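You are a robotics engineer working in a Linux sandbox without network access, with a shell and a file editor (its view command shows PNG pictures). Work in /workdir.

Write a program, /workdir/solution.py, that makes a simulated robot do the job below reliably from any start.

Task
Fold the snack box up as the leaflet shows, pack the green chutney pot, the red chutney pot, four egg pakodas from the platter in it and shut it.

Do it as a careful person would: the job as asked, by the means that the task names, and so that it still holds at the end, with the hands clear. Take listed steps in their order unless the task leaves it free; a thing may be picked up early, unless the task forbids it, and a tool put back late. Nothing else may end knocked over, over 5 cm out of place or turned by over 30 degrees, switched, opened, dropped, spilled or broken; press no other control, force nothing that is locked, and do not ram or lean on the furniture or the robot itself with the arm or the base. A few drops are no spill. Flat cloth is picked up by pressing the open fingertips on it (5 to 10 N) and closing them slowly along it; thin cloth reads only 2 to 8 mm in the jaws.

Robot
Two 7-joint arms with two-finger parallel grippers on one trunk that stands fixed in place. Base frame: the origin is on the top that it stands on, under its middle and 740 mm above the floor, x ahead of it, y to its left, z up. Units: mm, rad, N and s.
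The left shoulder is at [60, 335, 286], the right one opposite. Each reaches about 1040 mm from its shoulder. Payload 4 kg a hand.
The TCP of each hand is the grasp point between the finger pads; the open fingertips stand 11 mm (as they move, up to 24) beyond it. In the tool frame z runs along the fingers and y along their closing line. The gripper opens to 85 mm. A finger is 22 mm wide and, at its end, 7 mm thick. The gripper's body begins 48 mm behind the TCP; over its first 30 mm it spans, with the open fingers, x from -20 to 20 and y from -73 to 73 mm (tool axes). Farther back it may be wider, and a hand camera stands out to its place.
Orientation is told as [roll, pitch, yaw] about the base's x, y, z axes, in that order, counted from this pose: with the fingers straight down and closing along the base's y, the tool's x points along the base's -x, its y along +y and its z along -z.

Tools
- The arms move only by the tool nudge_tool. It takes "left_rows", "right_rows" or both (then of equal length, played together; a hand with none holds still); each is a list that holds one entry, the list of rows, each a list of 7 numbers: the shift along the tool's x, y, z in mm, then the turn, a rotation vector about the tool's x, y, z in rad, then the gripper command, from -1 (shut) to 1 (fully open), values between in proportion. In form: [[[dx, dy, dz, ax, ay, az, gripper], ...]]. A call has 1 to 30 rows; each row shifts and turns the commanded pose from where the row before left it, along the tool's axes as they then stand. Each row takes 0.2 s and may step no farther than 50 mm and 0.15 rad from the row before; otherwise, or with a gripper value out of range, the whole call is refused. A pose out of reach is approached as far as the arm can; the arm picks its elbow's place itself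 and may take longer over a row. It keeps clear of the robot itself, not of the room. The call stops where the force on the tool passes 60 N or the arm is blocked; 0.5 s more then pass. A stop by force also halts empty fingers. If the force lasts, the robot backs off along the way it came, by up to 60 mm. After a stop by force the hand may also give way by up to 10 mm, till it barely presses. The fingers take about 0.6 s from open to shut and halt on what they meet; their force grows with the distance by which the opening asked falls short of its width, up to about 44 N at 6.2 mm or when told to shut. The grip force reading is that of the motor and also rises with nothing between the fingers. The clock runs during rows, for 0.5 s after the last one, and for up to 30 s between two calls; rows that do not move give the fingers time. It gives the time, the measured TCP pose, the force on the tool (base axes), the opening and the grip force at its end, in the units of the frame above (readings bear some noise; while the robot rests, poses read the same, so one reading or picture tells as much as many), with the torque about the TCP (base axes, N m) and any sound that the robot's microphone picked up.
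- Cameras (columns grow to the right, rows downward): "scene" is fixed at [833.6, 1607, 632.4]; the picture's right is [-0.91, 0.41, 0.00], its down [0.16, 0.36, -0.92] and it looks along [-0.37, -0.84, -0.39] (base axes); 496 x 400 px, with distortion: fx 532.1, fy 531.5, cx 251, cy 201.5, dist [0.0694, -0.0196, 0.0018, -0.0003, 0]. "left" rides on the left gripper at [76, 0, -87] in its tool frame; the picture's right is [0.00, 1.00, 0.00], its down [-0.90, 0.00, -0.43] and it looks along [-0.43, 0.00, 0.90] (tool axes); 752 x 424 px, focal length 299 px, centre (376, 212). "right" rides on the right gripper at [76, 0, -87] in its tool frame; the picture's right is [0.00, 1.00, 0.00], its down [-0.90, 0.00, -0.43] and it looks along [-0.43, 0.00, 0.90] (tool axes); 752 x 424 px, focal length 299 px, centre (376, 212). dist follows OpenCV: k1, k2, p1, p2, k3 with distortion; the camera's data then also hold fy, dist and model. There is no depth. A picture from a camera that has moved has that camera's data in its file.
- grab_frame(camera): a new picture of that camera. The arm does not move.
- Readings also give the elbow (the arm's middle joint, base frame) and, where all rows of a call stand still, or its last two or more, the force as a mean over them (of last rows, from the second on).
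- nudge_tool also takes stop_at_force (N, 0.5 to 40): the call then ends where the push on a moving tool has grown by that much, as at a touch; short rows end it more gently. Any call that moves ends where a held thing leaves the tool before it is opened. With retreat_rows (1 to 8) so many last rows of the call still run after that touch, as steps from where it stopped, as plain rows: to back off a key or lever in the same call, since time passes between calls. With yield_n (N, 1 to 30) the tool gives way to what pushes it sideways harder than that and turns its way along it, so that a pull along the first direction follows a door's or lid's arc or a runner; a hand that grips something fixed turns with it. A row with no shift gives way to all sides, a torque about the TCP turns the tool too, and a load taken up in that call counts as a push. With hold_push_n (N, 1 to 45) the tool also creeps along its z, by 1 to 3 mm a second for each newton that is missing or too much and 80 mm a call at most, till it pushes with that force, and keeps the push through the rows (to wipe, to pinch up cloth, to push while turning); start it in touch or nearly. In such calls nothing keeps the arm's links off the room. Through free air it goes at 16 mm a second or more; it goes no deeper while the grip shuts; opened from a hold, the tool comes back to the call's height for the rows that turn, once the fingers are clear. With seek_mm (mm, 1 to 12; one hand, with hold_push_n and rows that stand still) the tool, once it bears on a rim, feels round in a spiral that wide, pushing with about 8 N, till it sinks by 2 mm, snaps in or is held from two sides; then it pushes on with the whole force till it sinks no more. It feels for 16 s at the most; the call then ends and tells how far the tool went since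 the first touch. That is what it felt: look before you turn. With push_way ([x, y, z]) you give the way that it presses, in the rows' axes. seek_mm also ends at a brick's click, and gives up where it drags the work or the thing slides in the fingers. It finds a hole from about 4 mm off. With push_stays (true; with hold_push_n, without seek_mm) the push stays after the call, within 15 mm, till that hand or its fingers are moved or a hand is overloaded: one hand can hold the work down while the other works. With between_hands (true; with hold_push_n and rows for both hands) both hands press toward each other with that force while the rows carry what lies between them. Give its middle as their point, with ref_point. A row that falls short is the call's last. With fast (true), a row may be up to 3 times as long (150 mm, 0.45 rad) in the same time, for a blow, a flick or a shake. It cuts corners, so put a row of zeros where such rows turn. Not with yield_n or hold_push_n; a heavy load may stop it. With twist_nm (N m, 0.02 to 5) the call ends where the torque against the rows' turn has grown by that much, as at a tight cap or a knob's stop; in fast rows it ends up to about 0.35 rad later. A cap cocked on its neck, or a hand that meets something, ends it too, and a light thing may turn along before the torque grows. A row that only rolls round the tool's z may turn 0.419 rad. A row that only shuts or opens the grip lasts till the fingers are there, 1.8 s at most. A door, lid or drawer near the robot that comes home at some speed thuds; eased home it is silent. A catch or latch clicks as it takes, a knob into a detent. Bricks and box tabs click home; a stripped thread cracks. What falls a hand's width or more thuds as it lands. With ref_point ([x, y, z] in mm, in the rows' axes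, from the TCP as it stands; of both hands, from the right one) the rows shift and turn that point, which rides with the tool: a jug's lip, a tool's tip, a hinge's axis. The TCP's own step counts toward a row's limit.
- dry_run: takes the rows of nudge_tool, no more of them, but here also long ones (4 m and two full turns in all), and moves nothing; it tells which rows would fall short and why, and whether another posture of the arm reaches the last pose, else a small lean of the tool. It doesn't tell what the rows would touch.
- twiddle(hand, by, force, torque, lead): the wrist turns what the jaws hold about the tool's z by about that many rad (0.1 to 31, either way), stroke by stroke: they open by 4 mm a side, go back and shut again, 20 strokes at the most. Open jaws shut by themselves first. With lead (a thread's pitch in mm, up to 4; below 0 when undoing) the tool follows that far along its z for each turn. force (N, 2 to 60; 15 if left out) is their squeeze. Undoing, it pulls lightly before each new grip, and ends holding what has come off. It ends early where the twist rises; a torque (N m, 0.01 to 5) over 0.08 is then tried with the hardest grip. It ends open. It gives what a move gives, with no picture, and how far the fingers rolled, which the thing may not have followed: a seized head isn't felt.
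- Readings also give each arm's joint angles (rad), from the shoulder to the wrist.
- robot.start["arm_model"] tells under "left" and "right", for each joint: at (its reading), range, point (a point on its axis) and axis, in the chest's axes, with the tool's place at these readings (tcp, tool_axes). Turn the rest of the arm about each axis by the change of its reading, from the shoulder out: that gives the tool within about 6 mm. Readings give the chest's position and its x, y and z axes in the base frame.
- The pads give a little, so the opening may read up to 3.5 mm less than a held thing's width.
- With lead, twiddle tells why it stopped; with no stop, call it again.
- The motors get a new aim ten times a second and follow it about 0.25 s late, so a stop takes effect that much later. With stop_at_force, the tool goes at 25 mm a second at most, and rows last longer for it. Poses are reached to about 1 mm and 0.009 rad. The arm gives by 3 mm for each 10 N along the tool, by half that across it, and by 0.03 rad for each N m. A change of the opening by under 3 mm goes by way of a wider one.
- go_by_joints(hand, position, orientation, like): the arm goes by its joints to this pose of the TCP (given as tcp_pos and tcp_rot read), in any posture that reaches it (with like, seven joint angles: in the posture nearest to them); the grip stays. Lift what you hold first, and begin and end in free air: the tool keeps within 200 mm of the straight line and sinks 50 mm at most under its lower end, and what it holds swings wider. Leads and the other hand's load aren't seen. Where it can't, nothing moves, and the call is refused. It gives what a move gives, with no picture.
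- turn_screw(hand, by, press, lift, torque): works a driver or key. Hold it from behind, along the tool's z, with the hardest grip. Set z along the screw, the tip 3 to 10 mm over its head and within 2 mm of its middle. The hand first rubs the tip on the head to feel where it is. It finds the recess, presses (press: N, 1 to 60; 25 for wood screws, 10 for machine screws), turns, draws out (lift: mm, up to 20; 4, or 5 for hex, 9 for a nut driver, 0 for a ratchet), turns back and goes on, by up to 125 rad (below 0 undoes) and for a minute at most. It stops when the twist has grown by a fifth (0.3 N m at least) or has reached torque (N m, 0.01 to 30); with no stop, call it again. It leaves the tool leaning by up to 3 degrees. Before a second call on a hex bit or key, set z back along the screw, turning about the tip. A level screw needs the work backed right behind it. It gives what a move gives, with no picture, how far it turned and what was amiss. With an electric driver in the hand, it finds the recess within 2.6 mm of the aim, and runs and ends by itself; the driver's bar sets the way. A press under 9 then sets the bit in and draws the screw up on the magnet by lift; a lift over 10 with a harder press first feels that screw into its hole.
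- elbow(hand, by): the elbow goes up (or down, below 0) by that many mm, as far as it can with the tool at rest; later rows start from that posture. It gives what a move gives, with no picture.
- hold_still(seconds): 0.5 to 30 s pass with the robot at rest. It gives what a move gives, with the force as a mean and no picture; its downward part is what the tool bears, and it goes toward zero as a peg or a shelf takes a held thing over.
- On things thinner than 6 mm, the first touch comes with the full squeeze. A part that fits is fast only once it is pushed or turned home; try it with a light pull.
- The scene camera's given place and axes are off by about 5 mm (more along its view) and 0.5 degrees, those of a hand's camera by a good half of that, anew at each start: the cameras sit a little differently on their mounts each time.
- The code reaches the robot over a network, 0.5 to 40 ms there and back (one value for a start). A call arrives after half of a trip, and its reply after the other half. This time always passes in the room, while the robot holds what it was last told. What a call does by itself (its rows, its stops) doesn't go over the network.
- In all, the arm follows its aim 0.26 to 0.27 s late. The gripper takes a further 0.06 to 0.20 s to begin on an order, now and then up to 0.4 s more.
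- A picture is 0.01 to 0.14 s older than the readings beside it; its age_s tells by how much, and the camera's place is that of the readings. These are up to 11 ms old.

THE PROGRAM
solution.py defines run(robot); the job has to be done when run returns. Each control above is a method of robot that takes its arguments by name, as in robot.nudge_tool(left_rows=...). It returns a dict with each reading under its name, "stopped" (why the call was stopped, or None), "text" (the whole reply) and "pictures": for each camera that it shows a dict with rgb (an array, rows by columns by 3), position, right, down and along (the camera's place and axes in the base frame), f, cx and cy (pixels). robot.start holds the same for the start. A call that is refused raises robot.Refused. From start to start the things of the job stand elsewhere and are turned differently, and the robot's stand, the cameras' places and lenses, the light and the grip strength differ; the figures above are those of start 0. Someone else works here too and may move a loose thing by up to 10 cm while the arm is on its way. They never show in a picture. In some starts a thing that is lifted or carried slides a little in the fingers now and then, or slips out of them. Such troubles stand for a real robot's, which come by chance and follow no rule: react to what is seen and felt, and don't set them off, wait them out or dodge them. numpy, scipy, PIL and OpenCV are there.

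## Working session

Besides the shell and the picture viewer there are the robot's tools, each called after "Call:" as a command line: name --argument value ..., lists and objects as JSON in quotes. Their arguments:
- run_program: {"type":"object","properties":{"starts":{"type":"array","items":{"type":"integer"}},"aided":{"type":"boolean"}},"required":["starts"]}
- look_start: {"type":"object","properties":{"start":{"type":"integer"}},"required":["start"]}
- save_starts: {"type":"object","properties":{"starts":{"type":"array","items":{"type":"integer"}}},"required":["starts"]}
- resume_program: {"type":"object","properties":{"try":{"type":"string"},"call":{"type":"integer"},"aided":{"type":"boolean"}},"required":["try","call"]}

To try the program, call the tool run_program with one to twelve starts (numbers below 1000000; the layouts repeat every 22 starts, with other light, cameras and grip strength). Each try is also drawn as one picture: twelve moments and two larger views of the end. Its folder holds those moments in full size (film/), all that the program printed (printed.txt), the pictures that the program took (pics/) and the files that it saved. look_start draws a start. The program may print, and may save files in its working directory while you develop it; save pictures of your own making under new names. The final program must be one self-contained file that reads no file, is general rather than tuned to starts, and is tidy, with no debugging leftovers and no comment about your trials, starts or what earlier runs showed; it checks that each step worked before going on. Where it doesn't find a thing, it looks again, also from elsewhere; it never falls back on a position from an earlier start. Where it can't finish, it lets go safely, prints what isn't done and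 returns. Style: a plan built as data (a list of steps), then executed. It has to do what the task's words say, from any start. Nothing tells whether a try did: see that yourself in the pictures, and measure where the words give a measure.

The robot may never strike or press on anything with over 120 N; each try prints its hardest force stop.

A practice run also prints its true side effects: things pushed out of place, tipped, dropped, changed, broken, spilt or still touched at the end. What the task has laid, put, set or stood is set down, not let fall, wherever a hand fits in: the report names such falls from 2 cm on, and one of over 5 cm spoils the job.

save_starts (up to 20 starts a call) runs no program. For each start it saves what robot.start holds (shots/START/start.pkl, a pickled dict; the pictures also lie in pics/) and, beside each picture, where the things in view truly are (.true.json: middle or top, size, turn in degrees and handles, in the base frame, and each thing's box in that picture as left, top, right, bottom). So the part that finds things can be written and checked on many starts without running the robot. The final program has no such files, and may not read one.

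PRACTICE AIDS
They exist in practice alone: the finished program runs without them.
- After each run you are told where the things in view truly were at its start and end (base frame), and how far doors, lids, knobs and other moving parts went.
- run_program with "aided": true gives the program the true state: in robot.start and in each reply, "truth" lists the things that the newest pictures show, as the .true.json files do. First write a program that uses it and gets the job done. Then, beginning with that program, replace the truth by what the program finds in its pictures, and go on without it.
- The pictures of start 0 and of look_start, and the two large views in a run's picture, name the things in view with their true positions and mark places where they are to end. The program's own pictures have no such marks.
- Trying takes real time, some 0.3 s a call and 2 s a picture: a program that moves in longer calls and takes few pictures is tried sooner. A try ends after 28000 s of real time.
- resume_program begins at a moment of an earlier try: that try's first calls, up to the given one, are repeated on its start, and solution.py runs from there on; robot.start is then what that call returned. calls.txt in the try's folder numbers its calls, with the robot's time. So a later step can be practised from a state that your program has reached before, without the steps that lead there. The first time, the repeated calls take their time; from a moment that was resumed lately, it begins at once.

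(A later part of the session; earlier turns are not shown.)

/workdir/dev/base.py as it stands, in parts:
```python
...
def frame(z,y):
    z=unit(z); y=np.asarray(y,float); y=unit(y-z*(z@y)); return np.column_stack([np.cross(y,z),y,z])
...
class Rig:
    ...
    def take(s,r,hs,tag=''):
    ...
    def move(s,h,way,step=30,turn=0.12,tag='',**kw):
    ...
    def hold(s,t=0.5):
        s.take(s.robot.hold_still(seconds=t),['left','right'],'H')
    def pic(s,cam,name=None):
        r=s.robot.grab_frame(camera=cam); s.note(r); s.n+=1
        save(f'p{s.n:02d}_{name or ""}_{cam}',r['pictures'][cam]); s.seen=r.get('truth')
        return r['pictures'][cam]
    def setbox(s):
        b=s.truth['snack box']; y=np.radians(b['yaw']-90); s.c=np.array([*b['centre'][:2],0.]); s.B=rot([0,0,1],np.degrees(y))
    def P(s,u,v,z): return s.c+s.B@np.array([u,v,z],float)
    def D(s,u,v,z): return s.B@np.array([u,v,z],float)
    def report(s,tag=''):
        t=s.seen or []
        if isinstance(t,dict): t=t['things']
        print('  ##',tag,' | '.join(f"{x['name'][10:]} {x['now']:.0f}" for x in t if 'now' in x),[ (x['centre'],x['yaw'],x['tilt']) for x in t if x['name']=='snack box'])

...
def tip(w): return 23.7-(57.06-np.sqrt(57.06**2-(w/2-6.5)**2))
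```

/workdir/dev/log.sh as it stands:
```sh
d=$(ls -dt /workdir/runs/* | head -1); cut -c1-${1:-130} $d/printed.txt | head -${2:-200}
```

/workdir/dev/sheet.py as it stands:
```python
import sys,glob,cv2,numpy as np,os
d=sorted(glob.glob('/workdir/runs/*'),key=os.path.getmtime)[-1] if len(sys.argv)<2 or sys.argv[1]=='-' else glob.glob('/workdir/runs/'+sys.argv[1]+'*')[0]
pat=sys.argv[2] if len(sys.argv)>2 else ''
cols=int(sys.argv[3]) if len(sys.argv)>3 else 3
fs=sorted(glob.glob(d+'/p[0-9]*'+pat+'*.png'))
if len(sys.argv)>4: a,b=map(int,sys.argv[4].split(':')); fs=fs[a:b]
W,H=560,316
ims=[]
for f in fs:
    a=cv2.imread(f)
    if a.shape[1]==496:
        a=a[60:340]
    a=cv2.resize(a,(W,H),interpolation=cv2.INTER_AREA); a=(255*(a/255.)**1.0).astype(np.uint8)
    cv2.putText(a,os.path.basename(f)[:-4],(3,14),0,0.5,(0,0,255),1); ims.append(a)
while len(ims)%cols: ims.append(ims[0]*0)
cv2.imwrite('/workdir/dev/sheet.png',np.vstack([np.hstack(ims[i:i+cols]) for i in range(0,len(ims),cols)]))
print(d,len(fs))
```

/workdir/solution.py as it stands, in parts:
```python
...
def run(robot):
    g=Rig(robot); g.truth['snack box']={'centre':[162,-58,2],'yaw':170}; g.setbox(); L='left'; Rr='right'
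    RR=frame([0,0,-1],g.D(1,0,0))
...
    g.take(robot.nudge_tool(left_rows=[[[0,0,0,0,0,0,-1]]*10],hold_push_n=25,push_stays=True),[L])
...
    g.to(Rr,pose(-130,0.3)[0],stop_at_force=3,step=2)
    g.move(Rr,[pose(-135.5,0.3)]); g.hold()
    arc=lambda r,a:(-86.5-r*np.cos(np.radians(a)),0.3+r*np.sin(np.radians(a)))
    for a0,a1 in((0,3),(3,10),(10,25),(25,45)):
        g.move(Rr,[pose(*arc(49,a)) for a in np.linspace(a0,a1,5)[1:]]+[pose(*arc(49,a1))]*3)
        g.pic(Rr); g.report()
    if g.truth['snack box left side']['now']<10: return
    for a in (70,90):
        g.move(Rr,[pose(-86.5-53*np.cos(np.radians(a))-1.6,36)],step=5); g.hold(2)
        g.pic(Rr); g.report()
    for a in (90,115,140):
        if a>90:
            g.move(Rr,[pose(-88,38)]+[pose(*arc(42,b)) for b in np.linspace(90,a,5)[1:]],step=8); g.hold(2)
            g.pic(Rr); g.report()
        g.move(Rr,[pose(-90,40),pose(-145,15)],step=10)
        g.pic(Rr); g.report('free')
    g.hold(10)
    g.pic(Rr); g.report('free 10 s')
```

Call:
resume_program --try "008_start4" --call 5 --aided true

```text
start 4: the program ran to its end; ended at 41 s after 14 calls; force stops 0; side effects: wj box is still touched; picture: runs/010_start4/film.png
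truly, at the start (base frame, mm): snack box middle [162.0, -58.0, 2.0], turned 170.0 degrees; green chutney pot middle [326.0, 332.0, 26.0], turned -70.0 degrees; snack box inside top [161.0, -60.0, 3.0], turned 170.0 degrees; red chutney pot middle [353.0, 259.0, 26.0], turned -70.0 degrees; egg pakoda middle [274.0, 230.0, 25.0], turned -40.0 degrees; egg pakoda middle [176.0, 278.0, 25.0], turned 110.0 degrees; egg pakoda middle [202.0, 204.0, 25.0], turned 180.0 degrees; egg pakoda middle [247.0, 304.0, 25.0], turned -110.0 degrees; snack box leaflet middle [448.0, -194.0, 133.0], turned -100.0 degrees; snack box left front ear middle [293.0, 38.0, 2.0], turned to -0.0 degrees (shut 90.0, open 0.0); snack box left side middle [273.0, -77.0, 2.0], turned to 0.0 degrees (shut 90.0, open 0.0); snack box front wall middle [182.0, 59.0, 2.0], turned to -0.0 degrees (shut 90.0, open 0.0); snack box wall top middle [187.0, 88.0, 2.0], turned to -0.0 degrees (shut 90.0, open 0.0); snack box inner wall middle [192.0, 117.0, 2.0], turned to -0.0 degrees (shut 90.0, open 0.0); snack box left back ear middle [253.0, -193.0, 2.0], turned to 0.0 degrees (shut 90.0, open 0.0); platter middle [266.0, 269.0, 6.0], turned -70.0 degrees
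truly, at the end (base frame, mm): snack box middle [162.0, -58.0, 2.0], turned 170.0 degrees; green chutney pot middle [326.0, 332.0, 26.0], turned -70.0 degrees; snack box inside top [161.0, -60.0, 3.0], turned 170.0 degrees; red chutney pot middle [353.0, 259.0, 26.0], turned -70.0 degrees; egg pakoda middle [274.0, 230.0, 25.0], turned -40.0 degrees; egg pakoda middle [176.0, 278.0, 25.0], turned 110.0 degrees; egg pakoda middle [202.0, 204.0, 25.0], turned 180.0 degrees; egg pakoda middle [247.0, 304.0, 25.0], turned -110.0 degrees; snack box front wall middle [182.0, 58.0, 2.0], turned to 0.0 degrees (shut 90.0, open 0.0); snack box left front ear middle [293.0, 38.0, 2.0], turned to 0.0 degrees (shut 90.0, open 0.0); snack box wall top middle [187.0, 88.0, 2.0], turned to -0.0 degrees (shut 90.0, open 0.0); snack box left side middle [273.0, -78.0, 2.0], turned to 0.0 degrees (shut 90.0, open 0.0); snack box right front ear middle [71.0, 77.0, 2.0], turned to 0.0 degrees (shut 90.0, open 0.0); snack box inner wall middle [192.0, 117.0, 2.0], turned to -0.0 degrees (shut 90.0, open 0.0); snack box right side middle [50.0, -39.0, 2.0], turned to 0.0 degrees (shut 90.0, open 0.0); snack box back wall middle [141.0, -175.0, 2.0], turned to 0.0 degrees (shut 90.0, open 0.0)
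truly, parts that move: snack box left front ear turns from 90 (shut) to 0 (open) degrees: -0 at the start, -0 to -0 on the way, 0 at the end; snack box left side turns from 90 (shut) to 0 (open) degrees: 0 at the start, 0 to 7.2 on the way, 0 at the end; snack box front wall turns from 90 (shut) to 0 (open) degrees: -0 at the start, -0 to -0 on the way, 0 at the end; snack box wall top turns from 90 (shut) to 0 (open) degrees: -0 at the start, -0 to -0 on the way, -0 at the end; snack box inner wall turns from 90 (shut) to 0 (open) degrees: -0 at the start, -0 to -0 on the way, -0 at the end; snack box left back ear turns from 90 (shut) to 0 (open) degrees: 0 at the start, 0 to 0 on the way, -0 at the end; snack box back wall turns from 90 (shut) to 0 (open) degrees: -0 at the start, -0 to -0 on the way, 0 at the end; snack box left lid wing turns from 90 (shut) to 0 (open) degrees: 0 at the start, 0 to 0 on the way, 0 at the end
 t26.7 l p[69.5 20.2 26.6] e[ 0.   0.  -0.4] a0.2 F[ 3.5  2.4 23.5] w0.1 g13.0  [48]
 t28.5 r p[  64.9 -157.2   32. ] e[-0.1  0.8 -1.3] a0.1 F[ 0.3 -0.  -0.3] w0.0 g18.4  [54]
 t29.6 r p[  65.1 -157.5   23.8] e[0.1 0.5 0.2] a0.1 F[-0.1 -0.8  2. ] w0.0 g18.2  [57]
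 t31.5 r p[  65.5 -150.    24. ] e[0.5 0.  0.4] a0.2 F[-0.3 -0.9 -0.2] w0.0 g13.4 stopped in row 7 (right hand): the force on the tool changed [61]
 t32.2 r p[  65.5 -149.8   24.1] e[ 0.5 -3.3  0.5] a0.4 F[-0.5 -5.3  0.1] w0.0 g12.9  [63]
H t33.2 l p[69.4 20.1 26.6] e[-0.1 -0.  -0.4] a0.2 F[ 3.4  2.3 23.6] w0.1 g13.2  [67]
H t33.2 r p[  65.5 -149.8   24.1] e[ 0.5 -3.3  0.5] a0.4 F[ 0.2 -4.9  0.7] w0.0 g13.4  [67]
 t35.2 r p[  65.3 -149.9   26.7] e[ 0.3 -3.5  0.5] a0.5 F[ 1.3 -5.  -0.8] w0.0 g13.9  [73]
  ##  front wall 0 | left front ear 0 | left side 3 | wall top -0 | right front ear 0 | inner wall -0 | right side 0 | left back ear -0 [([162.0, -58.0, 2.0], 170.0, 0)]
 t37.2 r p[  65.3 -149.2   31.9] e[ 0.3 -3.5 -0.2] a0.4 F[-0.4 -5.1 -2.4] w0.0 g13.0  [79]
  ##  front wall 0 | left front ear 0 | left side 7 | wall top -0 | right front ear 0 | inner wall -0 | right side 0 | left back ear -0 [([162.0, -58.0, 2.0], 170.0, 0)]
 t39.1 r p[  64.7 -142.3   44.3] e[-0.3 -0.4 -0. ] a0.2 F[-0.1  0.1 -0.2] w0.0 g18.2  [84]
  ##  front wall 0 | left front ear 0 | left side 0 | wall top -0 | right front ear 0 | inner wall -0 | right side 0 | left back ear -0 [([162.0, -58.0, 2.0], 170.0, 0)]
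 t41.1 r p[  65.  -131.9   58.6] e[-0.   0.2  0.3] a0.2 F[-0.1 -0.4  0.2] w0.0 g18.4  [89]
  ##  front wall 0 | left front ear 0 | wall top -0 | left side 0 | right front ear 0 | inner wall -0 | right side 0 | back wall 0 [([162.0, -58.0, 2.0], 170.0, 0)]
```

```bash
cd /workdir; python3 dev/sheet.py - '' 3 ; sh dev/log.sh 130 24
```

```text
/workdir/runs/010_start4 4
 t26.7 l p[69.5 20.2 26.6] e[ 0.   0.  -0.4] a0.2 F[ 3.5  2.4 23.5] w0.1 g13.0  [48]
 t28.5 r p[  64.9 -157.2   32. ] e[-0.1  0.8 -1.3] a0.1 F[ 0.3 -0.  -0.3] w0.0 g18.4  [54]
 t29.6 r p[  65.1 -157.5   23.8] e[0.1 0.5 0.2] a0.1 F[-0.1 -0.8  2. ] w0.0 g18.2  [57]
 t31.5 r p[  65.5 -150.    24. ] e[0.5 0.  0.4] a0.2 F[-0.3 -0.9 -0.2] w0.0 g13.4 stopped in row 7 (right hand): the force on the 
 t32.2 r p[  65.5 -149.8   24.1] e[ 0.5 -3.3  0.5] a0.4 F[-0.5 -5.3  0.1] w0.0 g12.9  [63]
H t33.2 l p[69.4 20.1 26.6] e[-0.1 -0.  -0.4] a0.2 F[ 3.4  2.3 23.6] w0.1 g13.2  [67]
H t33.2 r p[  65.5 -149.8   24.1] e[ 0.5 -3.3  0.5] a0.4 F[ 0.2 -4.9  0.7] w0.0 g13.4  [67]
 t35.2 r p[  65.3 -149.9   26.7] e[ 0.3 -3.5  0.5] a0.5 F[ 1.3 -5.  -0.8] w0.0 g13.9  [73]
  ##  front wall 0 | left front ear 0 | left side 3 | wall top -0 | right front ear 0 | inner wall -0 | right side 0 | left back e
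 t37.2 r p[  65.3 -149.2   31.9] e[ 0.3 -3.5 -0.2] a0.4 F[-0.4 -5.1 -2.4] w0.0 g13.0  [79]
  ##  front wall 0 | left front ear 0 | left side 7 | wall top -0 | right front ear 0 | inner wall -0 | right side 0 | left back e
 t39.1 r p[  64.7 -142.3   44.3] e[-0.3 -0.4 -0. ] a0.2 F[-0.1  0.1 -0.2] w0.0 g18.2  [84]
  ##  front wall 0 | left front ear 0 | left side 0 | wall top -0 | right front ear 0 | inner wall -0 | right side 0 | left back e
 t41.1 r p[  65.  -131.9   58.6] e[-0.   0.2  0.3] a0.2 F[-0.1 -0.4  0.2] w0.0 g18.4  [89]
  ##  front wall 0 | left front ear 0 | wall top -0 | left side 0 | right front ear 0 | inner wall -0 | right side 0 | back wall 0
```

View /workdir/dev/sheet.png

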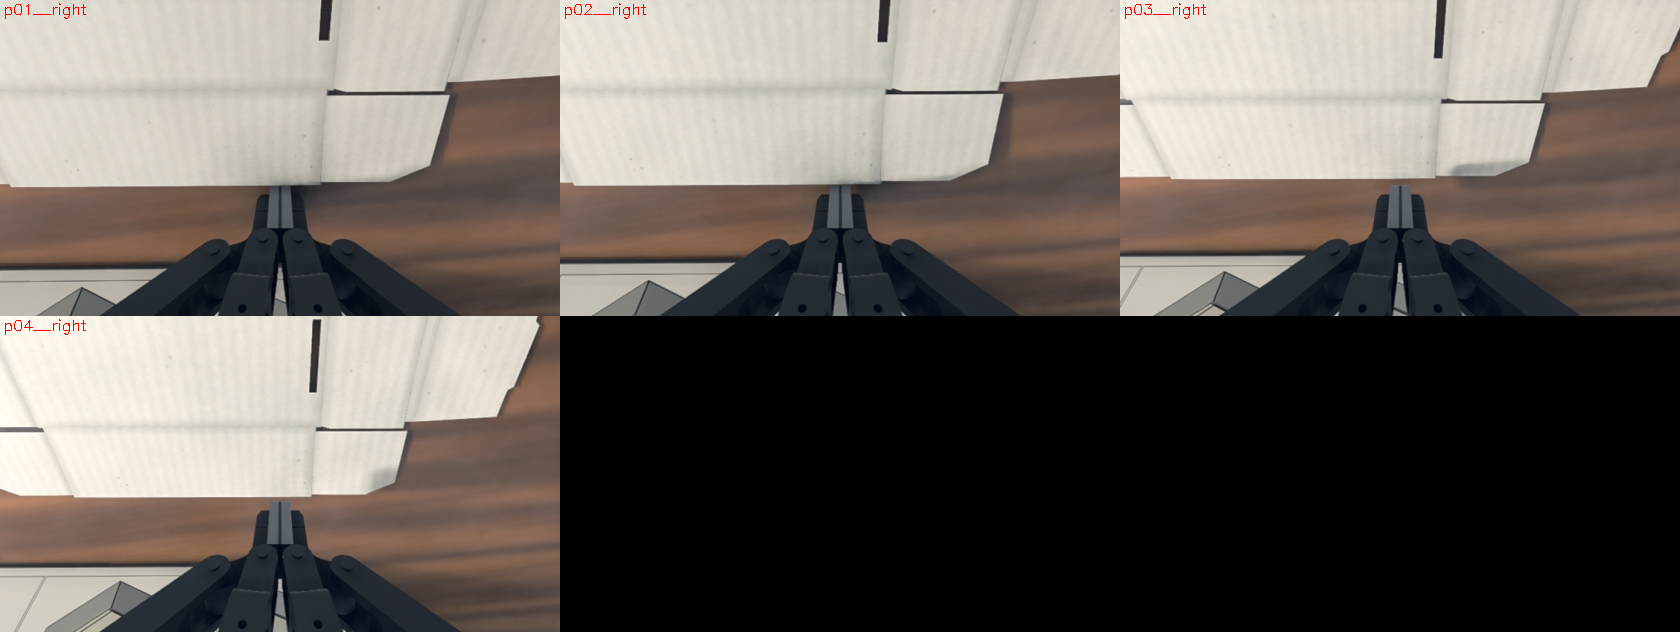

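```bash
cd /workdir; python3 - <<'E'
s=open('solution.py').read()
s=s.replace("pose(-135.5,0.3)]); g.hold()","pose(-130.5,0.3)],step=3)")
s=s.replace("g.move(Rr,[pose(*arc(51,a))","XX")
s=s.replace("arc(49,a))","arc(44+a/10,a))").replace("arc(49,a1))","arc(44+a1/10,a1))").replace("(0,3),(3,10),(10,25)","(0,10),(10,25)")
s=s.replace("0.3+r*np.sin","0.3+max(r,50 if a<50 else 0)*np.sin")
open('solution.py','w').write(s)
E
```

```text
(no output)
```

Call:
resume_program --try "008_start4" --call 5 --aided true

```text
start 4: the program ran to its end; ended at 39 s after 11 calls; force stops 0; side effects: wj box is still touched; picture: runs/011_start4/film.png
truly, at the start (base frame, mm): snack box middle [162.0, -58.0, 2.0], turned 170.0 degrees; green chutney pot middle [326.0, 332.0, 26.0], turned -70.0 degrees; snack box inside top [161.0, -60.0, 3.0], turned 170.0 degrees; red chutney pot middle [353.0, 259.0, 26.0], turned -70.0 degrees; egg pakoda middle [274.0, 230.0, 25.0], turned -40.0 degrees; egg pakoda middle [176.0, 278.0, 25.0], turned 110.0 degrees; egg pakoda middle [202.0, 204.0, 25.0], turned 180.0 degrees; egg pakoda middle [247.0, 304.0, 25.0], turned -110.0 degrees; snack box leaflet middle [448.0, -194.0, 133.0], turned -100.0 degrees; snack box left front ear middle [293.0, 38.0, 2.0], turned to -0.0 degrees (shut 90.0, open 0.0); snack box left side middle [273.0, -77.0, 2.0], turned to 0.0 degrees (shut 90.0, open 0.0); snack box front wall middle [182.0, 59.0, 2.0], turned to -0.0 degrees (shut 90.0, open 0.0); snack box wall top middle [187.0, 88.0, 2.0], turned to -0.0 degrees (shut 90.0, open 0.0); snack box inner wall middle [192.0, 117.0, 2.0], turned to -0.0 degrees (shut 90.0, open 0.0); snack box left back ear middle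 [253.0, -193.0, 2.0], turned to 0.0 degrees (shut 90.0, open 0.0); platter middle [266.0, 269.0, 6.0], turned -70.0 degrees
truly, at the end (base frame, mm): snack box middle [161.0, -58.0, 2.0], turned 170.0 degrees; green chutney pot middle [326.0, 332.0, 26.0], turned -70.0 degrees; snack box inside top [161.0, -60.0, 3.0], turned 170.0 degrees; red chutney pot middle [353.0, 259.0, 26.0], turned -70.0 degrees; egg pakoda middle [274.0, 230.0, 25.0], turned -40.0 degrees; egg pakoda middle [176.0, 278.0, 25.0], turned 110.0 degrees; egg pakoda middle [202.0, 204.0, 25.0], turned 180.0 degrees; egg pakoda middle [247.0, 304.0, 25.0], turned -110.0 degrees; snack box front wall middle [182.0, 58.0, 2.0], turned to 0.0 degrees (shut 90.0, open 0.0); snack box left front ear middle [293.0, 38.0, 2.0], turned to 0.0 degrees (shut 90.0, open 0.0); snack box wall top middle [187.0, 88.0, 2.0], turned to -0.0 degrees (shut 90.0, open 0.0); snack box left side middle [272.0, -78.0, 2.0], turned to 0.1 degrees (shut 90.0, open 0.0); snack box right front ear middle [70.0, 77.0, 2.0], turned to 0.0 degrees (shut 90.0, open 0.0); snack box inner wall middle [192.0, 117.0, 2.0], turned to -0.0 degrees (shut 90.0, open 0.0); snack box right side middle [50.0, -39.0, 2.0], turned to 0.0 degrees (shut 90.0, open 0.0); snack box back wall middle [141.0, -175.0, 2.0], turned to 0.0 degrees (shut 90.0, open 0.0)
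truly, parts that move: snack box left front ear turns from 90 (shut) to 0 (open) degrees: -0 at the start, -0 to -0 on the way, 0 at the end; snack box left side turns from 90 (shut) to 0 (open) degrees: 0 at the start, 0 to 9.6 on the way, 0.1 at the end; snack box front wall turns from 90 (shut) to 0 (open) degrees: -0 at the start, -0 to -0 on the way, 0 at the end; snack box wall top turns from 90 (shut) to 0 (open) degrees: -0 at the start, -0 to -0 on the way, -0 at the end; snack box inner wall turns from 90 (shut) to 0 (open) degrees: -0 at the start, -0 to -0 on the way, -0 at the end; snack box left back ear turns from 90 (shut) to 0 (open) degrees: 0 at the start, 0 to 0 on the way, -0 at the end; snack box back wall turns from 90 (shut) to 0 (open) degrees: -0 at the start, -0 to -0 on the way, 0 at the end; snack box left lid wing turns from 90 (shut) to 0 (open) degrees: 0 at the start, 0 to 0 on the way, 0 at the end
 t26.7 l p[69.5 20.2 26.6] e[ 0.   0.  -0.4] a0.2 F[ 3.5  2.4 23.5] w0.1 g13.0  [71]
 t28.5 r p[  64.9 -157.2   32. ] e[-0.1  0.8 -1.3] a0.1 F[ 0.3 -0.  -0.3] w0.0 g18.4  [74]
 t29.6 r p[  65.1 -157.5   23.8] e[0.1 0.5 0.2] a0.1 F[-0.1 -0.8  2. ] w0.0 g18.2  [76]
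 t31.5 r p[  65.5 -150.    24. ] e[0.5 0.  0.4] a0.2 F[-0.4 -0.9 -0.2] w0.0 g13.4 stopped in row 7 (right hand): the force on the tool changed [78]
 t32.6 r p[  65.6 -149.3   25.1] e[ 0.6 -7.8  1.5] a1.0 F[ -0.9 -12.4   0.1] w0.0 g13.4  [80]
 t34.6 r p[  65.5 -148.4   32.7] e[ 0.5 -6.6  0.4] a0.8 F[ -0.  -10.2  -1.1] w0.0 g12.8  [84]
  ##  front wall 0 | left front ear 0 | left side 10 | wall top -0 | right front ear 0 | inner wall -0 | right side 0 | left back ear -0 [([161.0, -58.0, 2.0], 170.0, 0)]
 t36.6 r p[  64.9 -140.    45.5] e[-0.1 -0.3  0.7] a0.1 F[-0.8 -1.4  0.3] w0.0 g19.0  [88]
  ##  front wall 0 | left front ear 0 | left side 0 | wall top -0 | right front ear 0 | inner wall -0 | right side 0 | left back ear -0 [([161.0, -58.0, 2.0], 170.0, 0)]
 t38.6 r p[  64.6 -132.2   60.1] e[-0.4 -0.4  1.1] a0.1 F[-0.4 -0.5  0.2] w0.0 g18.5  [91]
  ##  front wall 0 | left front ear 0 | wall top -0 | left side 0 | right front ear 0 | inner wall -0 | right side 0 | back wall 0 [([161.0, -58.0, 2.0], 170.0, 0)]
```

```bash
cd /workdir; python3 dev/sheet.py - '' 3 0:9; sh dev/log.sh 200 | grep -v '^H.* l p' | sed -e 's/.*\(left side [-0-9]*\).*/   \1/' | cut -c1-90
```

```text
/workdir/runs/011_start4 3
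 t26.7 l p[69.5 20.2 26.6] e[ 0.   0.  -0.4] a0.2 F[ 3.5  2.4 23.5] w0.1 g13.0  [71]
 t28.5 r p[  64.9 -157.2   32. ] e[-0.1  0.8 -1.3] a0.1 F[ 0.3 -0.  -0.3] w0.0 g18.4  [74]
 t29.6 r p[  65.1 -157.5   23.8] e[0.1 0.5 0.2] a0.1 F[-0.1 -0.8  2. ] w0.0 g18.2  [76]
 t31.5 r p[  65.5 -150.    24. ] e[0.5 0.  0.4] a0.2 F[-0.4 -0.9 -0.2] w0.0 g13.4 stopped 
 t32.6 r p[  65.6 -149.3   25.1] e[ 0.6 -7.8  1.5] a1.0 F[ -0.9 -12.4   0.1] w0.0 g13.4  [
 t34.6 r p[  65.5 -148.4   32.7] e[ 0.5 -6.6  0.4] a0.8 F[ -0.  -10.2  -1.1] w0.0 g12.8  [
   left side 10
 t36.6 r p[  64.9 -140.    45.5] e[-0.1 -0.3  0.7] a0.1 F[-0.8 -1.4  0.3] w0.0 g19.0  [88]
   left side 0
 t38.6 r p[  64.6 -132.2   60.1] e[-0.4 -0.4  1.1] a0.1 F[-0.4 -0.5  0.2] w0.0 g18.5  [91]
   left side 0
```

View /workdir/dev/sheet.png

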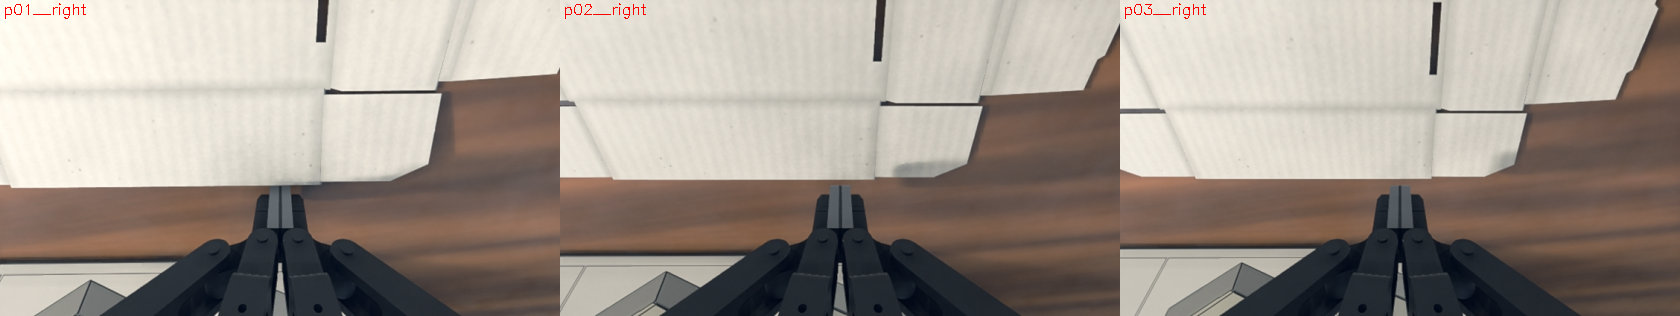

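```bash
cd /workdir; python3 - <<'E'
s=open('solution.py').read()
s=s.replace("pose(-130.5,0.3)],step=3)","pose(-131.5,-2.2)],step=3)")
s=s.replace("0.3+max(r,50 if a<50 else 0)*np.sin","-2.2+max(r,50 if a<50 else 0)*np.sin")
s=s.replace("(0,10),(10,25)","(0,10),(10,16),(16,25)").replace("arc(44+a","arc(45+a")
open('solution.py','w').write(s)
E
```

```text
(no output)
```

Call:
resume_program --try "011_start4" --call 5 --aided true

```text
start 4: the program ran to its end; ended at 41 s after 13 calls; force stops 0; side effects: wj box is still touched; picture: runs/012_start4/film.png
truly, at the start (base frame, mm): snack box middle [162.0, -58.0, 2.0], turned 170.0 degrees; green chutney pot middle [326.0, 332.0, 26.0], turned -70.0 degrees; snack box inside top [161.0, -60.0, 3.0], turned 170.0 degrees; red chutney pot middle [353.0, 259.0, 26.0], turned -70.0 degrees; egg pakoda middle [274.0, 230.0, 25.0], turned -40.0 degrees; egg pakoda middle [176.0, 278.0, 25.0], turned 110.0 degrees; egg pakoda middle [202.0, 204.0, 25.0], turned 180.0 degrees; egg pakoda middle [247.0, 304.0, 25.0], turned -110.0 degrees; snack box leaflet middle [448.0, -194.0, 133.0], turned -100.0 degrees; snack box left front ear middle [293.0, 38.0, 2.0], turned to -0.0 degrees (shut 90.0, open 0.0); snack box left side middle [273.0, -77.0, 2.0], turned to 0.0 degrees (shut 90.0, open 0.0); snack box front wall middle [182.0, 59.0, 2.0], turned to -0.0 degrees (shut 90.0, open 0.0); snack box wall top middle [187.0, 88.0, 2.0], turned to -0.0 degrees (shut 90.0, open 0.0); snack box inner wall middle [192.0, 117.0, 2.0], turned to -0.0 degrees (shut 90.0, open 0.0); snack box left back ear middle [253.0, -193.0, 2.0], turned to 0.0 degrees (shut 90.0, open 0.0); platter middle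 [266.0, 269.0, 6.0], turned -70.0 degrees
truly, at the end (base frame, mm): snack box middle [161.0, -58.0, 2.0], turned 170.0 degrees; green chutney pot middle [326.0, 332.0, 26.0], turned -70.0 degrees; snack box inside top [161.0, -60.0, 3.0], turned 170.0 degrees; red chutney pot middle [353.0, 259.0, 26.0], turned -70.0 degrees; egg pakoda middle [274.0, 230.0, 25.0], turned -40.0 degrees; egg pakoda middle [176.0, 278.0, 25.0], turned 110.0 degrees; egg pakoda middle [202.0, 204.0, 25.0], turned 180.0 degrees; egg pakoda middle [247.0, 304.0, 25.0], turned -110.0 degrees; snack box front wall middle [182.0, 58.0, 2.0], turned to 0.0 degrees (shut 90.0, open 0.0); snack box left front ear middle [293.0, 38.0, 2.0], turned to 0.0 degrees (shut 90.0, open 0.0); snack box wall top middle [187.0, 88.0, 2.0], turned to -0.0 degrees (shut 90.0, open 0.0); snack box left side middle [273.0, -78.0, 2.0], turned to 0.1 degrees (shut 90.0, open 0.0); snack box right front ear middle [70.0, 77.0, 2.0], turned to 0.0 degrees (shut 90.0, open 0.0); snack box inner wall middle [192.0, 117.0, 2.0], turned to -0.0 degrees (shut 90.0, open 0.0); snack box right side middle [50.0, -38.0, 2.0], turned to 0.0 degrees (shut 90.0, open 0.0); snack box back wall middle [141.0, -175.0, 2.0], turned to 0.0 degrees (shut 90.0, open 0.0)
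truly, parts that move: snack box left front ear turns from 90 (shut) to 0 (open) degrees: -0 at the start, -0 to -0 on the way, 0 at the end; snack box left side turns from 90 (shut) to 0 (open) degrees: 0 at the start, 0 to 11.9 on the way, 0.1 at the end; snack box front wall turns from 90 (shut) to 0 (open) degrees: -0 at the start, -0 to -0 on the way, 0 at the end; snack box wall top turns from 90 (shut) to 0 (open) degrees: -0 at the start, -0 to -0 on the way, -0 at the end; snack box inner wall turns from 90 (shut) to 0 (open) degrees: -0 at the start, -0 to -0 on the way, -0 at the end; snack box left back ear turns from 90 (shut) to 0 (open) degrees: 0 at the start, 0 to 0 on the way, -0 at the end; snack box back wall turns from 90 (shut) to 0 (open) degrees: -0 at the start, -0 to -0 on the way, 0 at the end; snack box left lid wing turns from 90 (shut) to 0 (open) degrees: 0 at the start, 0 to 0 on the way, 0 at the end
 t26.7 l p[69.5 20.2 26.6] e[ 0.   0.  -0.4] a0.2 F[ 3.5  2.4 23.5] w0.1 g13.0  [32]
 t28.5 r p[  64.9 -157.2   32. ] e[-0.1  0.8 -1.3] a0.1 F[ 0.3 -0.  -0.3] w0.0 g18.4  [37]
 t29.6 r p[  65.1 -157.5   23.8] e[0.1 0.5 0.2] a0.1 F[-0.1 -0.8  2. ] w0.0 g18.2  [40]
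 t31.5 r p[  65.5 -150.    24. ] e[0.5 0.  0.4] a0.2 F[-0.3 -0.9 -0.2] w0.0 g13.4 stopped in row 7 (right hand): the force on the tool changed [43]
 t32.6 r p[  65.4 -149.6   23.9] e[ 0.4 -7.1  2.8] a0.8 F[ -0.5 -10.5   2.4] w0.0 g12.9  [45]
 t34.6 r p[  65.4 -149.    30.1] e[ 0.4 -6.2  0.3] a1.0 F[  0.6 -11.3  -1.7] w0.0 g13.1  [49]
  ##  front wall 0 | left front ear 0 | left side 6 | wall top -0 | right front ear 0 | inner wall -0 | right side 0 | left back ear -0 [([162.0, -58.0, 2.0], 170.0, 0)]
 t36.6 r p[  65.2 -148.    35.1] e[ 0.2 -5.7  0.2] a0.9 F[ -1.1 -10.4  -2.2] w0.0 g13.8  [53]
  ##  front wall 0 | left front ear 0 | left side 12 | wall top -0 | right front ear 0 | inner wall -0 | right side 0 | left back ear -0 [([161.0, -58.0, 2.0], 170.0, 0)]
 t38.6 r p[  64.8 -140.7   42.7] e[-0.2 -0.1  0.4] a0.1 F[ 0.8 -0.1  0.5] w0.0 g18.4  [57]
  ##  front wall 0 | left front ear 0 | left side 0 | wall top -0 | right front ear 0 | inner wall -0 | right side 0 | left back ear -0 [([161.0, -58.0, 2.0], 170.0, 0)]
 t40.5 r p[  65.1 -132.6   57.5] e[ 0.1 -0.1  1. ] a0.1 F[0.3 0.1 0.7] w0.0 g17.9  [61]
  ##  front wall 0 | left front ear 0 | wall top -0 | left side 0 | right front ear 0 | inner wall -0 | right side 0 | back wall 0 [([161.0, -58.0, 2.0], 170.0, 0)]
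```

```bash
cd /workdir; python3 dev/sheet.py - '' 3 0:9; sh dev/log.sh 200 | grep -v '^H.* l p' | sed -e 's/.*\(left side [-0-9]*\).*/   \1/' | cut -c1-90; cat $(ls -dt runs/* | head -1)/calls.txt | head -20
```

```text
/workdir/runs/012_start4 4
 t26.7 l p[69.5 20.2 26.6] e[ 0.   0.  -0.4] a0.2 F[ 3.5  2.4 23.5] w0.1 g13.0  [32]
 t28.5 r p[  64.9 -157.2   32. ] e[-0.1  0.8 -1.3] a0.1 F[ 0.3 -0.  -0.3] w0.0 g18.4  [37]
 t29.6 r p[  65.1 -157.5   23.8] e[0.1 0.5 0.2] a0.1 F[-0.1 -0.8  2. ] w0.0 g18.2  [40]
 t31.5 r p[  65.5 -150.    24. ] e[0.5 0.  0.4] a0.2 F[-0.3 -0.9 -0.2] w0.0 g13.4 stopped 
 t32.6 r p[  65.4 -149.6   23.9] e[ 0.4 -7.1  2.8] a0.8 F[ -0.5 -10.5   2.4] w0.0 g12.9  [
 t34.6 r p[  65.4 -149.    30.1] e[ 0.4 -6.2  0.3] a1.0 F[  0.6 -11.3  -1.7] w0.0 g13.1  [
   left side 6
 t36.6 r p[  65.2 -148.    35.1] e[ 0.2 -5.7  0.2] a0.9 F[ -1.1 -10.4  -2.2] w0.0 g13.8  [
   left side 12
 t38.6 r p[  64.8 -140.7   42.7] e[-0.2 -0.1  0.4] a0.1 F[ 0.8 -0.1  0.5] w0.0 g18.4  [57]
   left side 0
 t40.5 r p[  65.1 -132.6   57.5] e[ 0.1 -0.1  1. ] a0.1 F[0.3 0.1 0.7] w0.0 g17.9  [61]
   left side 0
1 1.8 s go_by_joints
2 3.8 s nudge_tool
3 20.1 s go_by_joints
4 22.4 s nudge_tool
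5 24.2 s nudge_tool
6 26.7 s nudge_tool
7 28.5 s nudge_tool
8 29.6 s nudge_tool
9 31.5 s nudge_tool
10 32.6 s nudge_tool
11 34.6 s nudge_tool
12 34.6 s grab_frame
13 36.6 s nudge_tool
14 36.6 s grab_frame
15 38.6 s nudge_tool
16 38.6 s grab_frame
17 40.5 s nudge_tool
18 40.6 s grab_frame
```

View /workdir/dev/sheet.png

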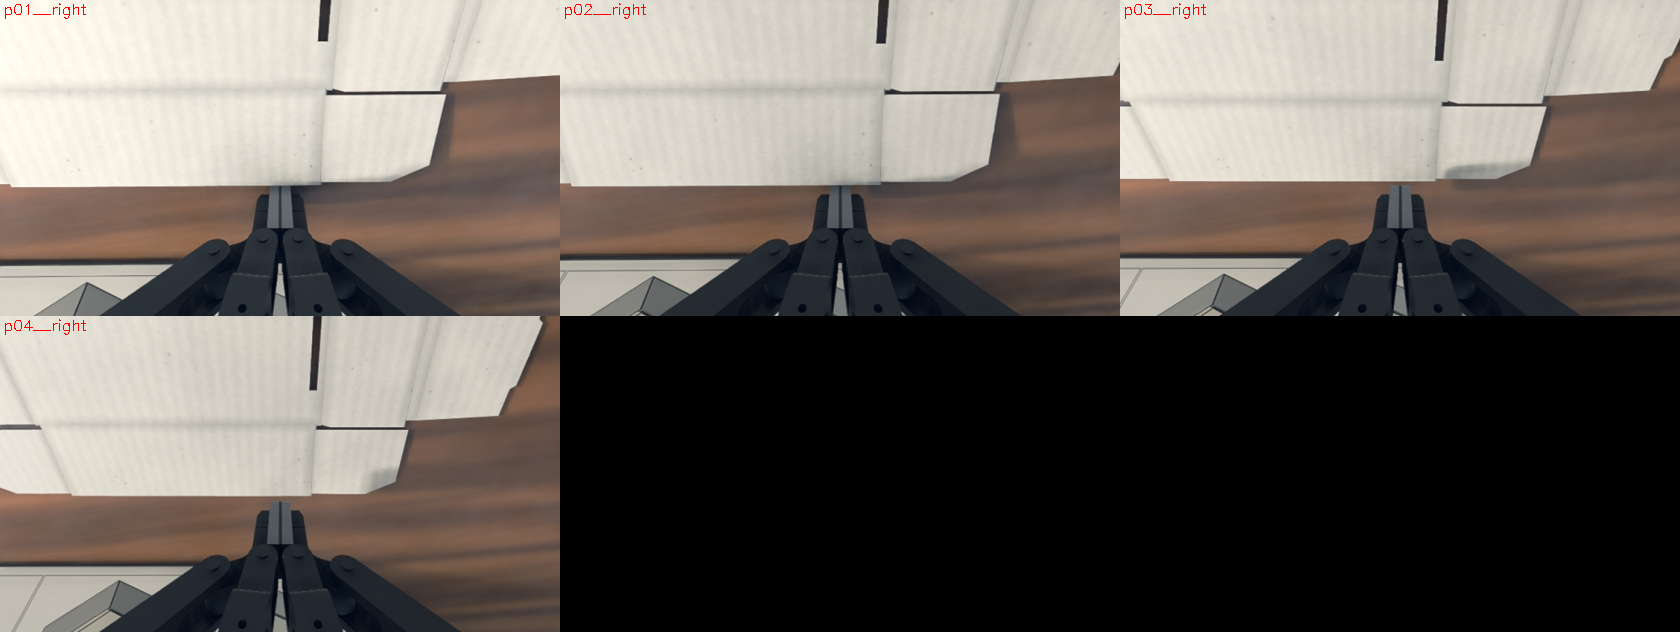

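```bash
cd /workdir; cat > solution.py <<'E'
import sys,os
sys.path.insert(0,'/workdir/dev')
from base import *
def run(robot):
    g=Rig(robot); g.truth['snack box']={'centre':[162,-58,2],'yaw':170}; g.setbox(); L='left'; Rr='right'
    RR=frame([0,0,-1],g.D(1,0,0))
    def pose(v,z): return g.P(65,v-11,z+tip(0)),RR,0
    g.take(robot.nudge_tool(left_rows=[[[0,0,0,0,0,0,-1]]*10],hold_push_n=40,push_stays=True),[L])
    g.move(Rr,[pose(-147,30),pose(-147,10)]); g.move(Rr,[pose(-147,0.3)],step=4)
    def edge(a,F=24):
        a=np.radians(a); c,s=np.cos(a),np.sin(a)
        return pose(-86.5-53*c+0.62*F*c,0.3+53*s-0.18*F*c-0.3*F*s)
    g.move(Rr,[pose(-141,-0.5),edge(0)],step=4)
    for a0,a1 in((0,15),(15,25),(25,40),(40,60)):
        g.move(Rr,[edge(a) for a in np.linspace(a0,a1,5)[1:]]+[edge(a1)]*3)
        g.pic(Rr); g.report()
        if g.truth['snack box left side']['now']<3: return
    g.move(Rr,[edge(60,0),edge(60,-15),pose(-150,50),pose(-150,3)],step=10)
    g.pic(Rr); g.report('free')
    if g.truth['snack box left side']['now']<20: return
    arc=lambda r,a:(-86.5-r*np.cos(np.radians(a)),1.6+r*np.sin(np.radians(a)))
    g.move(Rr,[pose(-135,3),pose(-120,20),pose(-88,36)],step=5); g.hold(2)
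    g.pic(Rr); g.report()
    for a in (90,115,140):
        if a>90:
            g.move(Rr,[pose(-120,20),pose(-88,38)]+[pose(*arc(42,b)) for b in np.linspace(90,a,5)[1:]],step=8); g.hold(2)
            g.pic(Rr); g.report()
        g.move(Rr,[pose(-90,40),pose(-145,15)],step=10)
        g.pic(Rr); g.report('free')
    g.hold(10)
    g.pic(Rr); g.report('free 10 s')
E
```

```text
(no output)
```

Call:
resume_program --try "011_start4" --call 5 --aided true

```text
start 4: the program ran to its end; ended at 54 s after 20 calls; force stops 0; side effects: wj box is still touched; wj box left side is still touched; picture: runs/013_start4/film.png
truly, at the start (base frame, mm): snack box middle [162.0, -58.0, 2.0], turned 170.0 degrees; green chutney pot middle [326.0, 332.0, 26.0], turned -70.0 degrees; snack box inside top [161.0, -60.0, 3.0], turned 170.0 degrees; red chutney pot middle [353.0, 259.0, 26.0], turned -70.0 degrees; egg pakoda middle [274.0, 230.0, 25.0], turned -40.0 degrees; egg pakoda middle [176.0, 278.0, 25.0], turned 110.0 degrees; egg pakoda middle [202.0, 204.0, 25.0], turned 180.0 degrees; egg pakoda middle [247.0, 304.0, 25.0], turned -110.0 degrees; snack box leaflet middle [448.0, -194.0, 133.0], turned -100.0 degrees; snack box left front ear middle [293.0, 38.0, 2.0], turned to -0.0 degrees (shut 90.0, open 0.0); snack box left side middle [273.0, -77.0, 2.0], turned to 0.0 degrees (shut 90.0, open 0.0); snack box front wall middle [182.0, 59.0, 2.0], turned to -0.0 degrees (shut 90.0, open 0.0); snack box wall top middle [187.0, 88.0, 2.0], turned to -0.0 degrees (shut 90.0, open 0.0); snack box inner wall middle [192.0, 117.0, 2.0], turned to -0.0 degrees (shut 90.0, open 0.0); snack box left back ear middle [253.0, -193.0,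 2.0], turned to 0.0 degrees (shut 90.0, open 0.0); platter middle [266.0, 269.0, 6.0], turned -70.0 degrees
truly, at the end (base frame, mm): snack box middle [160.0, -58.0, 2.0], turned 170.0 degrees; green chutney pot middle [326.0, 332.0, 26.0], turned -70.0 degrees; snack box inside top [160.0, -60.0, 3.0], turned 170.0 degrees; red chutney pot middle [353.0, 259.0, 26.0], turned -70.0 degrees; egg pakoda middle [274.0, 230.0, 25.0], turned -40.0 degrees; egg pakoda middle [176.0, 278.0, 25.0], turned 110.0 degrees; egg pakoda middle [202.0, 204.0, 25.0], turned 180.0 degrees; egg pakoda middle [247.0, 304.0, 25.0], turned -110.0 degrees; snack box front wall middle [180.0, 58.0, 2.0], turned to 0.1 degrees (shut 90.0, open 0.0); snack box left front ear middle [267.0, 42.0, 28.0], turned to 0.0 degrees (shut 90.0, open 0.0); snack box left side middle [247.0, -74.0, 28.0], turned to 86.7 degrees (shut 90.0, open 0.0); snack box wall top middle [185.0, 88.0, 2.0], turned to -0.0 degrees (shut 90.0, open 0.0); snack box right front ear middle [69.0, 77.0, 2.0], turned to 0.0 degrees (shut 90.0, open 0.0); snack box inner wall middle [190.0, 117.0, 2.0], turned to -0.0 degrees (shut 90.0, open 0.0); snack box right side middle [48.0, -39.0, 2.0], turned to 0.0 degrees (shut 90.0, open 0.0); snack box left back ear middle [226.0, -189.0, 28.0], turned to -0.0 degrees (shut 90.0, open 0.0)
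truly, parts that move: snack box left front ear turns from 90 (shut) to 0 (open) degrees: -0 at the start, -0 to -0 on the way, 0 at the end; snack box left side turns from 90 (shut) to 0 (open) degrees: 0 at the start, 0 to 86.7 on the way, 86.7 at the end; snack box front wall turns from 90 (shut) to 0 (open) degrees: -0 at the start, -0 to 0.1 on the way, 0.1 at the end; snack box wall top turns from 90 (shut) to 0 (open) degrees: -0 at the start, -0 to -0 on the way, -0 at the end; snack box inner wall turns from 90 (shut) to 0 (open) degrees: -0 at the start, -0 to -0 on the way, -0 at the end; snack box left back ear turns from 90 (shut) to 0 (open) degrees: 0 at the start, 0 to 0 on the way, -0 at the end; snack box back wall turns from 90 (shut) to 0 (open) degrees: -0 at the start, -0 to -0 on the way, 0 at the end; snack box left lid wing turns from 90 (shut) to 0 (open) degrees: 0 at the start, 0 to 0 on the way, 0 at the end
t front ear 0 | inner wall -0 | right side 0 | left back ear -0 [([160.0, -58.0, 2.0], 170.0, 0)]
 t39.5 r p[  65.4 -125.2   68.1] e[ 0.4 -8.7  7. ] a1.0 F[ -2.4 -13.9  12.5] w0.0 g12.9  [56]
  ##  front wall 0 | left front ear 0 | left side 56 | wall top -0 | right front ear 0 | inner wall -0 | right side 0 | left back ear -0 [([160.0, -58.0, 2.0], 170.0, 0)]
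 t42.5 r p[  65.8 -160.4   25.1] e[ 0.8  0.6 -1.2] a0.2 F[-0.2  0.7 -0.7] w0.0 g18.6  [62]
  ## free front wall 0 | left front ear 0 | left side 26 | wall top -0 | right front ear 0 | inner wall -0 | right side 0 | back wall 0 [([160.0, -58.0, 2.0], 170.0, 0)]
 t46.3 r p[  65.2 -104.3   57.4] e[ 0.2 -5.3 -1.9] a0.5 F[ -1.2 -12.6  -6.4] w0.0 g13.1  [68]
H t48.8 l p[68.7 23.1 26.5] e[-0.7  2.9 -0.5] a2.1 F[ 5.7 11.1 39.1] w0.1 g13.2  [72]
H t48.8 r p[  65.1 -104.3   57.4] e[ 0.1 -5.3 -1.9] a0.6 F[ -0.1 -12.9  -6.2] w0.0 g13.4  [72]
  ##  front wall 0 | left front ear 0 | left side 82 | wall top -0 | right front ear 0 | inner wall -0 | right side 0 | left back ear -0 [([160.0, -58.0, 2.0], 170.0, 0)]
 t51.0 r p[  65.5 -156.2   37.7] e[ 0.5 -0.2 -0.6] a0.1 F[-1.2 -0.5 -0.6] w0.0 g18.1  [78]
  ## free front wall 0 | left front ear 0 | wall top -0 | left side 44 | right front ear 0 | inner wall -0 | right side 0 | back wall 0 [([160.0, -58.0, 2.0], 170.0, 0)]
 t53.9 r p[  64.3 -100.1   63.4] e[ -0.7 -20.3   0.4] a0.9 F[ -0.  -15.4  -8.7] w0.0 g13.5  right hand out of reach, approached as far as the arm can: row 12 (row 12: the arm would meet the other arm; short by 5.0 mm and 0.0 rad) [92]
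clock: 53.9
left_tcp_pos: [150.6, 13.6, 26.6]
left_tcp_rot: [0.042, -0.044, -0.965]
left_ft_force: [-12.1, 6.9, 38.8]
left_still pressing with: 40
left_wrist_torque: [-0.08, -1.89, 0.04]
left_opening: 0.1
left_finger_force: 13.4
left_joint angles: [1.356, 0.583, 0.023, 2.271, 0.157, 0.267, 2.618]
left_elbow: [115.0, 106.0, 637.4]
right_tcp_pos: [271.7, -12.1, 63.4]
right_tcp_rot: [0.004, 0.014, -0.182]
right_ft_force: [15.2, -2.7, -8.7]
right_wrist_torque: [0.15, 0.71, -0.05]
right_opening: 0.0
right_finger_force: 13.5
right_joint angles: [0.969, 0.557, 0.0, 2.049, -0.028, 0.539, 2.014]
right_elbow: [189.7, -149.5, 643.4]
right hand out of reach, approached as far as the arm can: row 12 (row 12: the arm would meet the other arm; short by 5.0 mm and 0.0 rad)
right joints allow a turn about the tool's z of: [0.0, 0.0]
chest position: [-0.0, 0.0, 286.0]
chest axes: [[1.0, 0.0, 0.0002], [0.0, 1.0, 0.0], [-0.0002, 0.0, 1.0]]
```

```bash
cd /workdir; python3 dev/sheet.py - '' 3 0:12; sh dev/log.sh 200 | grep -v '^H.* l p' | sed -e 's/.*\(left side [-0-9]*\).*/   \1/' | cut -c1-90
```

```text
/workdir/runs/013_start4 7
 t26.7 l p[69.4 20.5 26.2] e[-0.1  0.3 -0.8] a0.2 F[ 6.4  3.5 39.7] w0.1 g12.9  [28]
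 t28.5 r p[  65.1 -156.9   32.5] e[ 0.1  1.1 -0.8] a0.1 F[-0.3  0.9 -0.5] w0.0 g17.7  [32]
 t29.6 r p[  65.3 -157.9   24. ] e[0.3 0.1 0.4] a0.2 F[-0.8 -0.   1.2] w0.0 g19.0  [34]
 t31.6 r p[  65.5 -149.2   24.2] e[  0.5 -13.6   4.9] a1.6 F[ -4.1 -21.7   5.3] w0.0 g12.6
 t33.5 r p[  65.4 -147.    33.5] e[  0.4 -12.7   2.2] a1.7 F[ -1.2 -21.6   0.8] w0.0 g13.2
   left side 10
 t35.5 r p[  65.1 -144.6   42. ] e[  0.1 -12.5   2.9] a1.8 F[ -1.5 -21.1   1.6] w0.0 g13.2
   left side 20
 t37.5 r p[  65.5 -138.1   55.1] e[  0.5 -11.4   5.3] a1.5 F[ -3.1 -20.6   8.7] w0.0 g12.9
   left side 36
 t39.5 r p[  65.4 -125.2   68.1] e[ 0.4 -8.7  7. ] a1.0 F[ -2.4 -13.9  12.5] w0.0 g12.9  [
   left side 56
 t42.5 r p[  65.8 -160.4   25.1] e[ 0.8  0.6 -1.2] a0.2 F[-0.2  0.7 -0.7] w0.0 g18.6  [62]
   left side 26
 t46.3 r p[  65.2 -104.3   57.4] e[ 0.2 -5.3 -1.9] a0.5 F[ -1.2 -12.6  -6.4] w0.0 g13.1  [
H t48.8 r p[  65.1 -104.3   57.4] e[ 0.1 -5.3 -1.9] a0.6 F[ -0.1 -12.9  -6.2] w0.0 g13.4  
   left side 82
 t51.0 r p[  65.5 -156.2   37.7] e[ 0.5 -0.2 -0.6] a0.1 F[-1.2 -0.5 -0.6] w0.0 g18.1  [78]
   left side 44
 t53.9 r p[  64.3 -100.1   63.4] e[ -0.7 -20.3   0.4] a0.9 F[ -0.  -15.4  -8.7] w0.0 g13.5
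clock: 53.9
left_tcp_pos: [150.6, 13.6, 26.6]
left_tcp_rot: [0.042, -0.044, -0.965]
left_ft_force: [-12.1, 6.9, 38.8]
left_still pressing with: 40
left_wrist_torque: [-0.08, -1.89, 0.04]
left_opening: 0.1
left_finger_force: 13.4
left_joint angles: [1.356, 0.583, 0.023, 2.271, 0.157, 0.267, 2.618]
left_elbow: [115.0, 106.0, 637.4]
right_tcp_pos: [271.7, -12.1, 63.4]
right_tcp_rot: [0.004, 0.014, -0.182]
right_ft_force: [15.2, -2.7, -8.7]
right_wrist_torque: [0.15, 0.71, -0.05]
right_opening: 0.0
right_finger_force: 13.5
right_joint angles: [0.969, 0.557, 0.0, 2.049, -0.028, 0.539, 2.014]
right_elbow: [189.7, -149.5, 643.4]
right hand out of reach, approached as far as the arm can: row 12 (row 12: the arm would m
right joints allow a turn about the tool's z of: [0.0, 0.0]
chest position: [-0.0, 0.0, 286.0]
chest axes: [[1.0, 0.0, 0.0002], [0.0, 1.0, 0.0], [-0.0002, 0.0, 1.0]]
```

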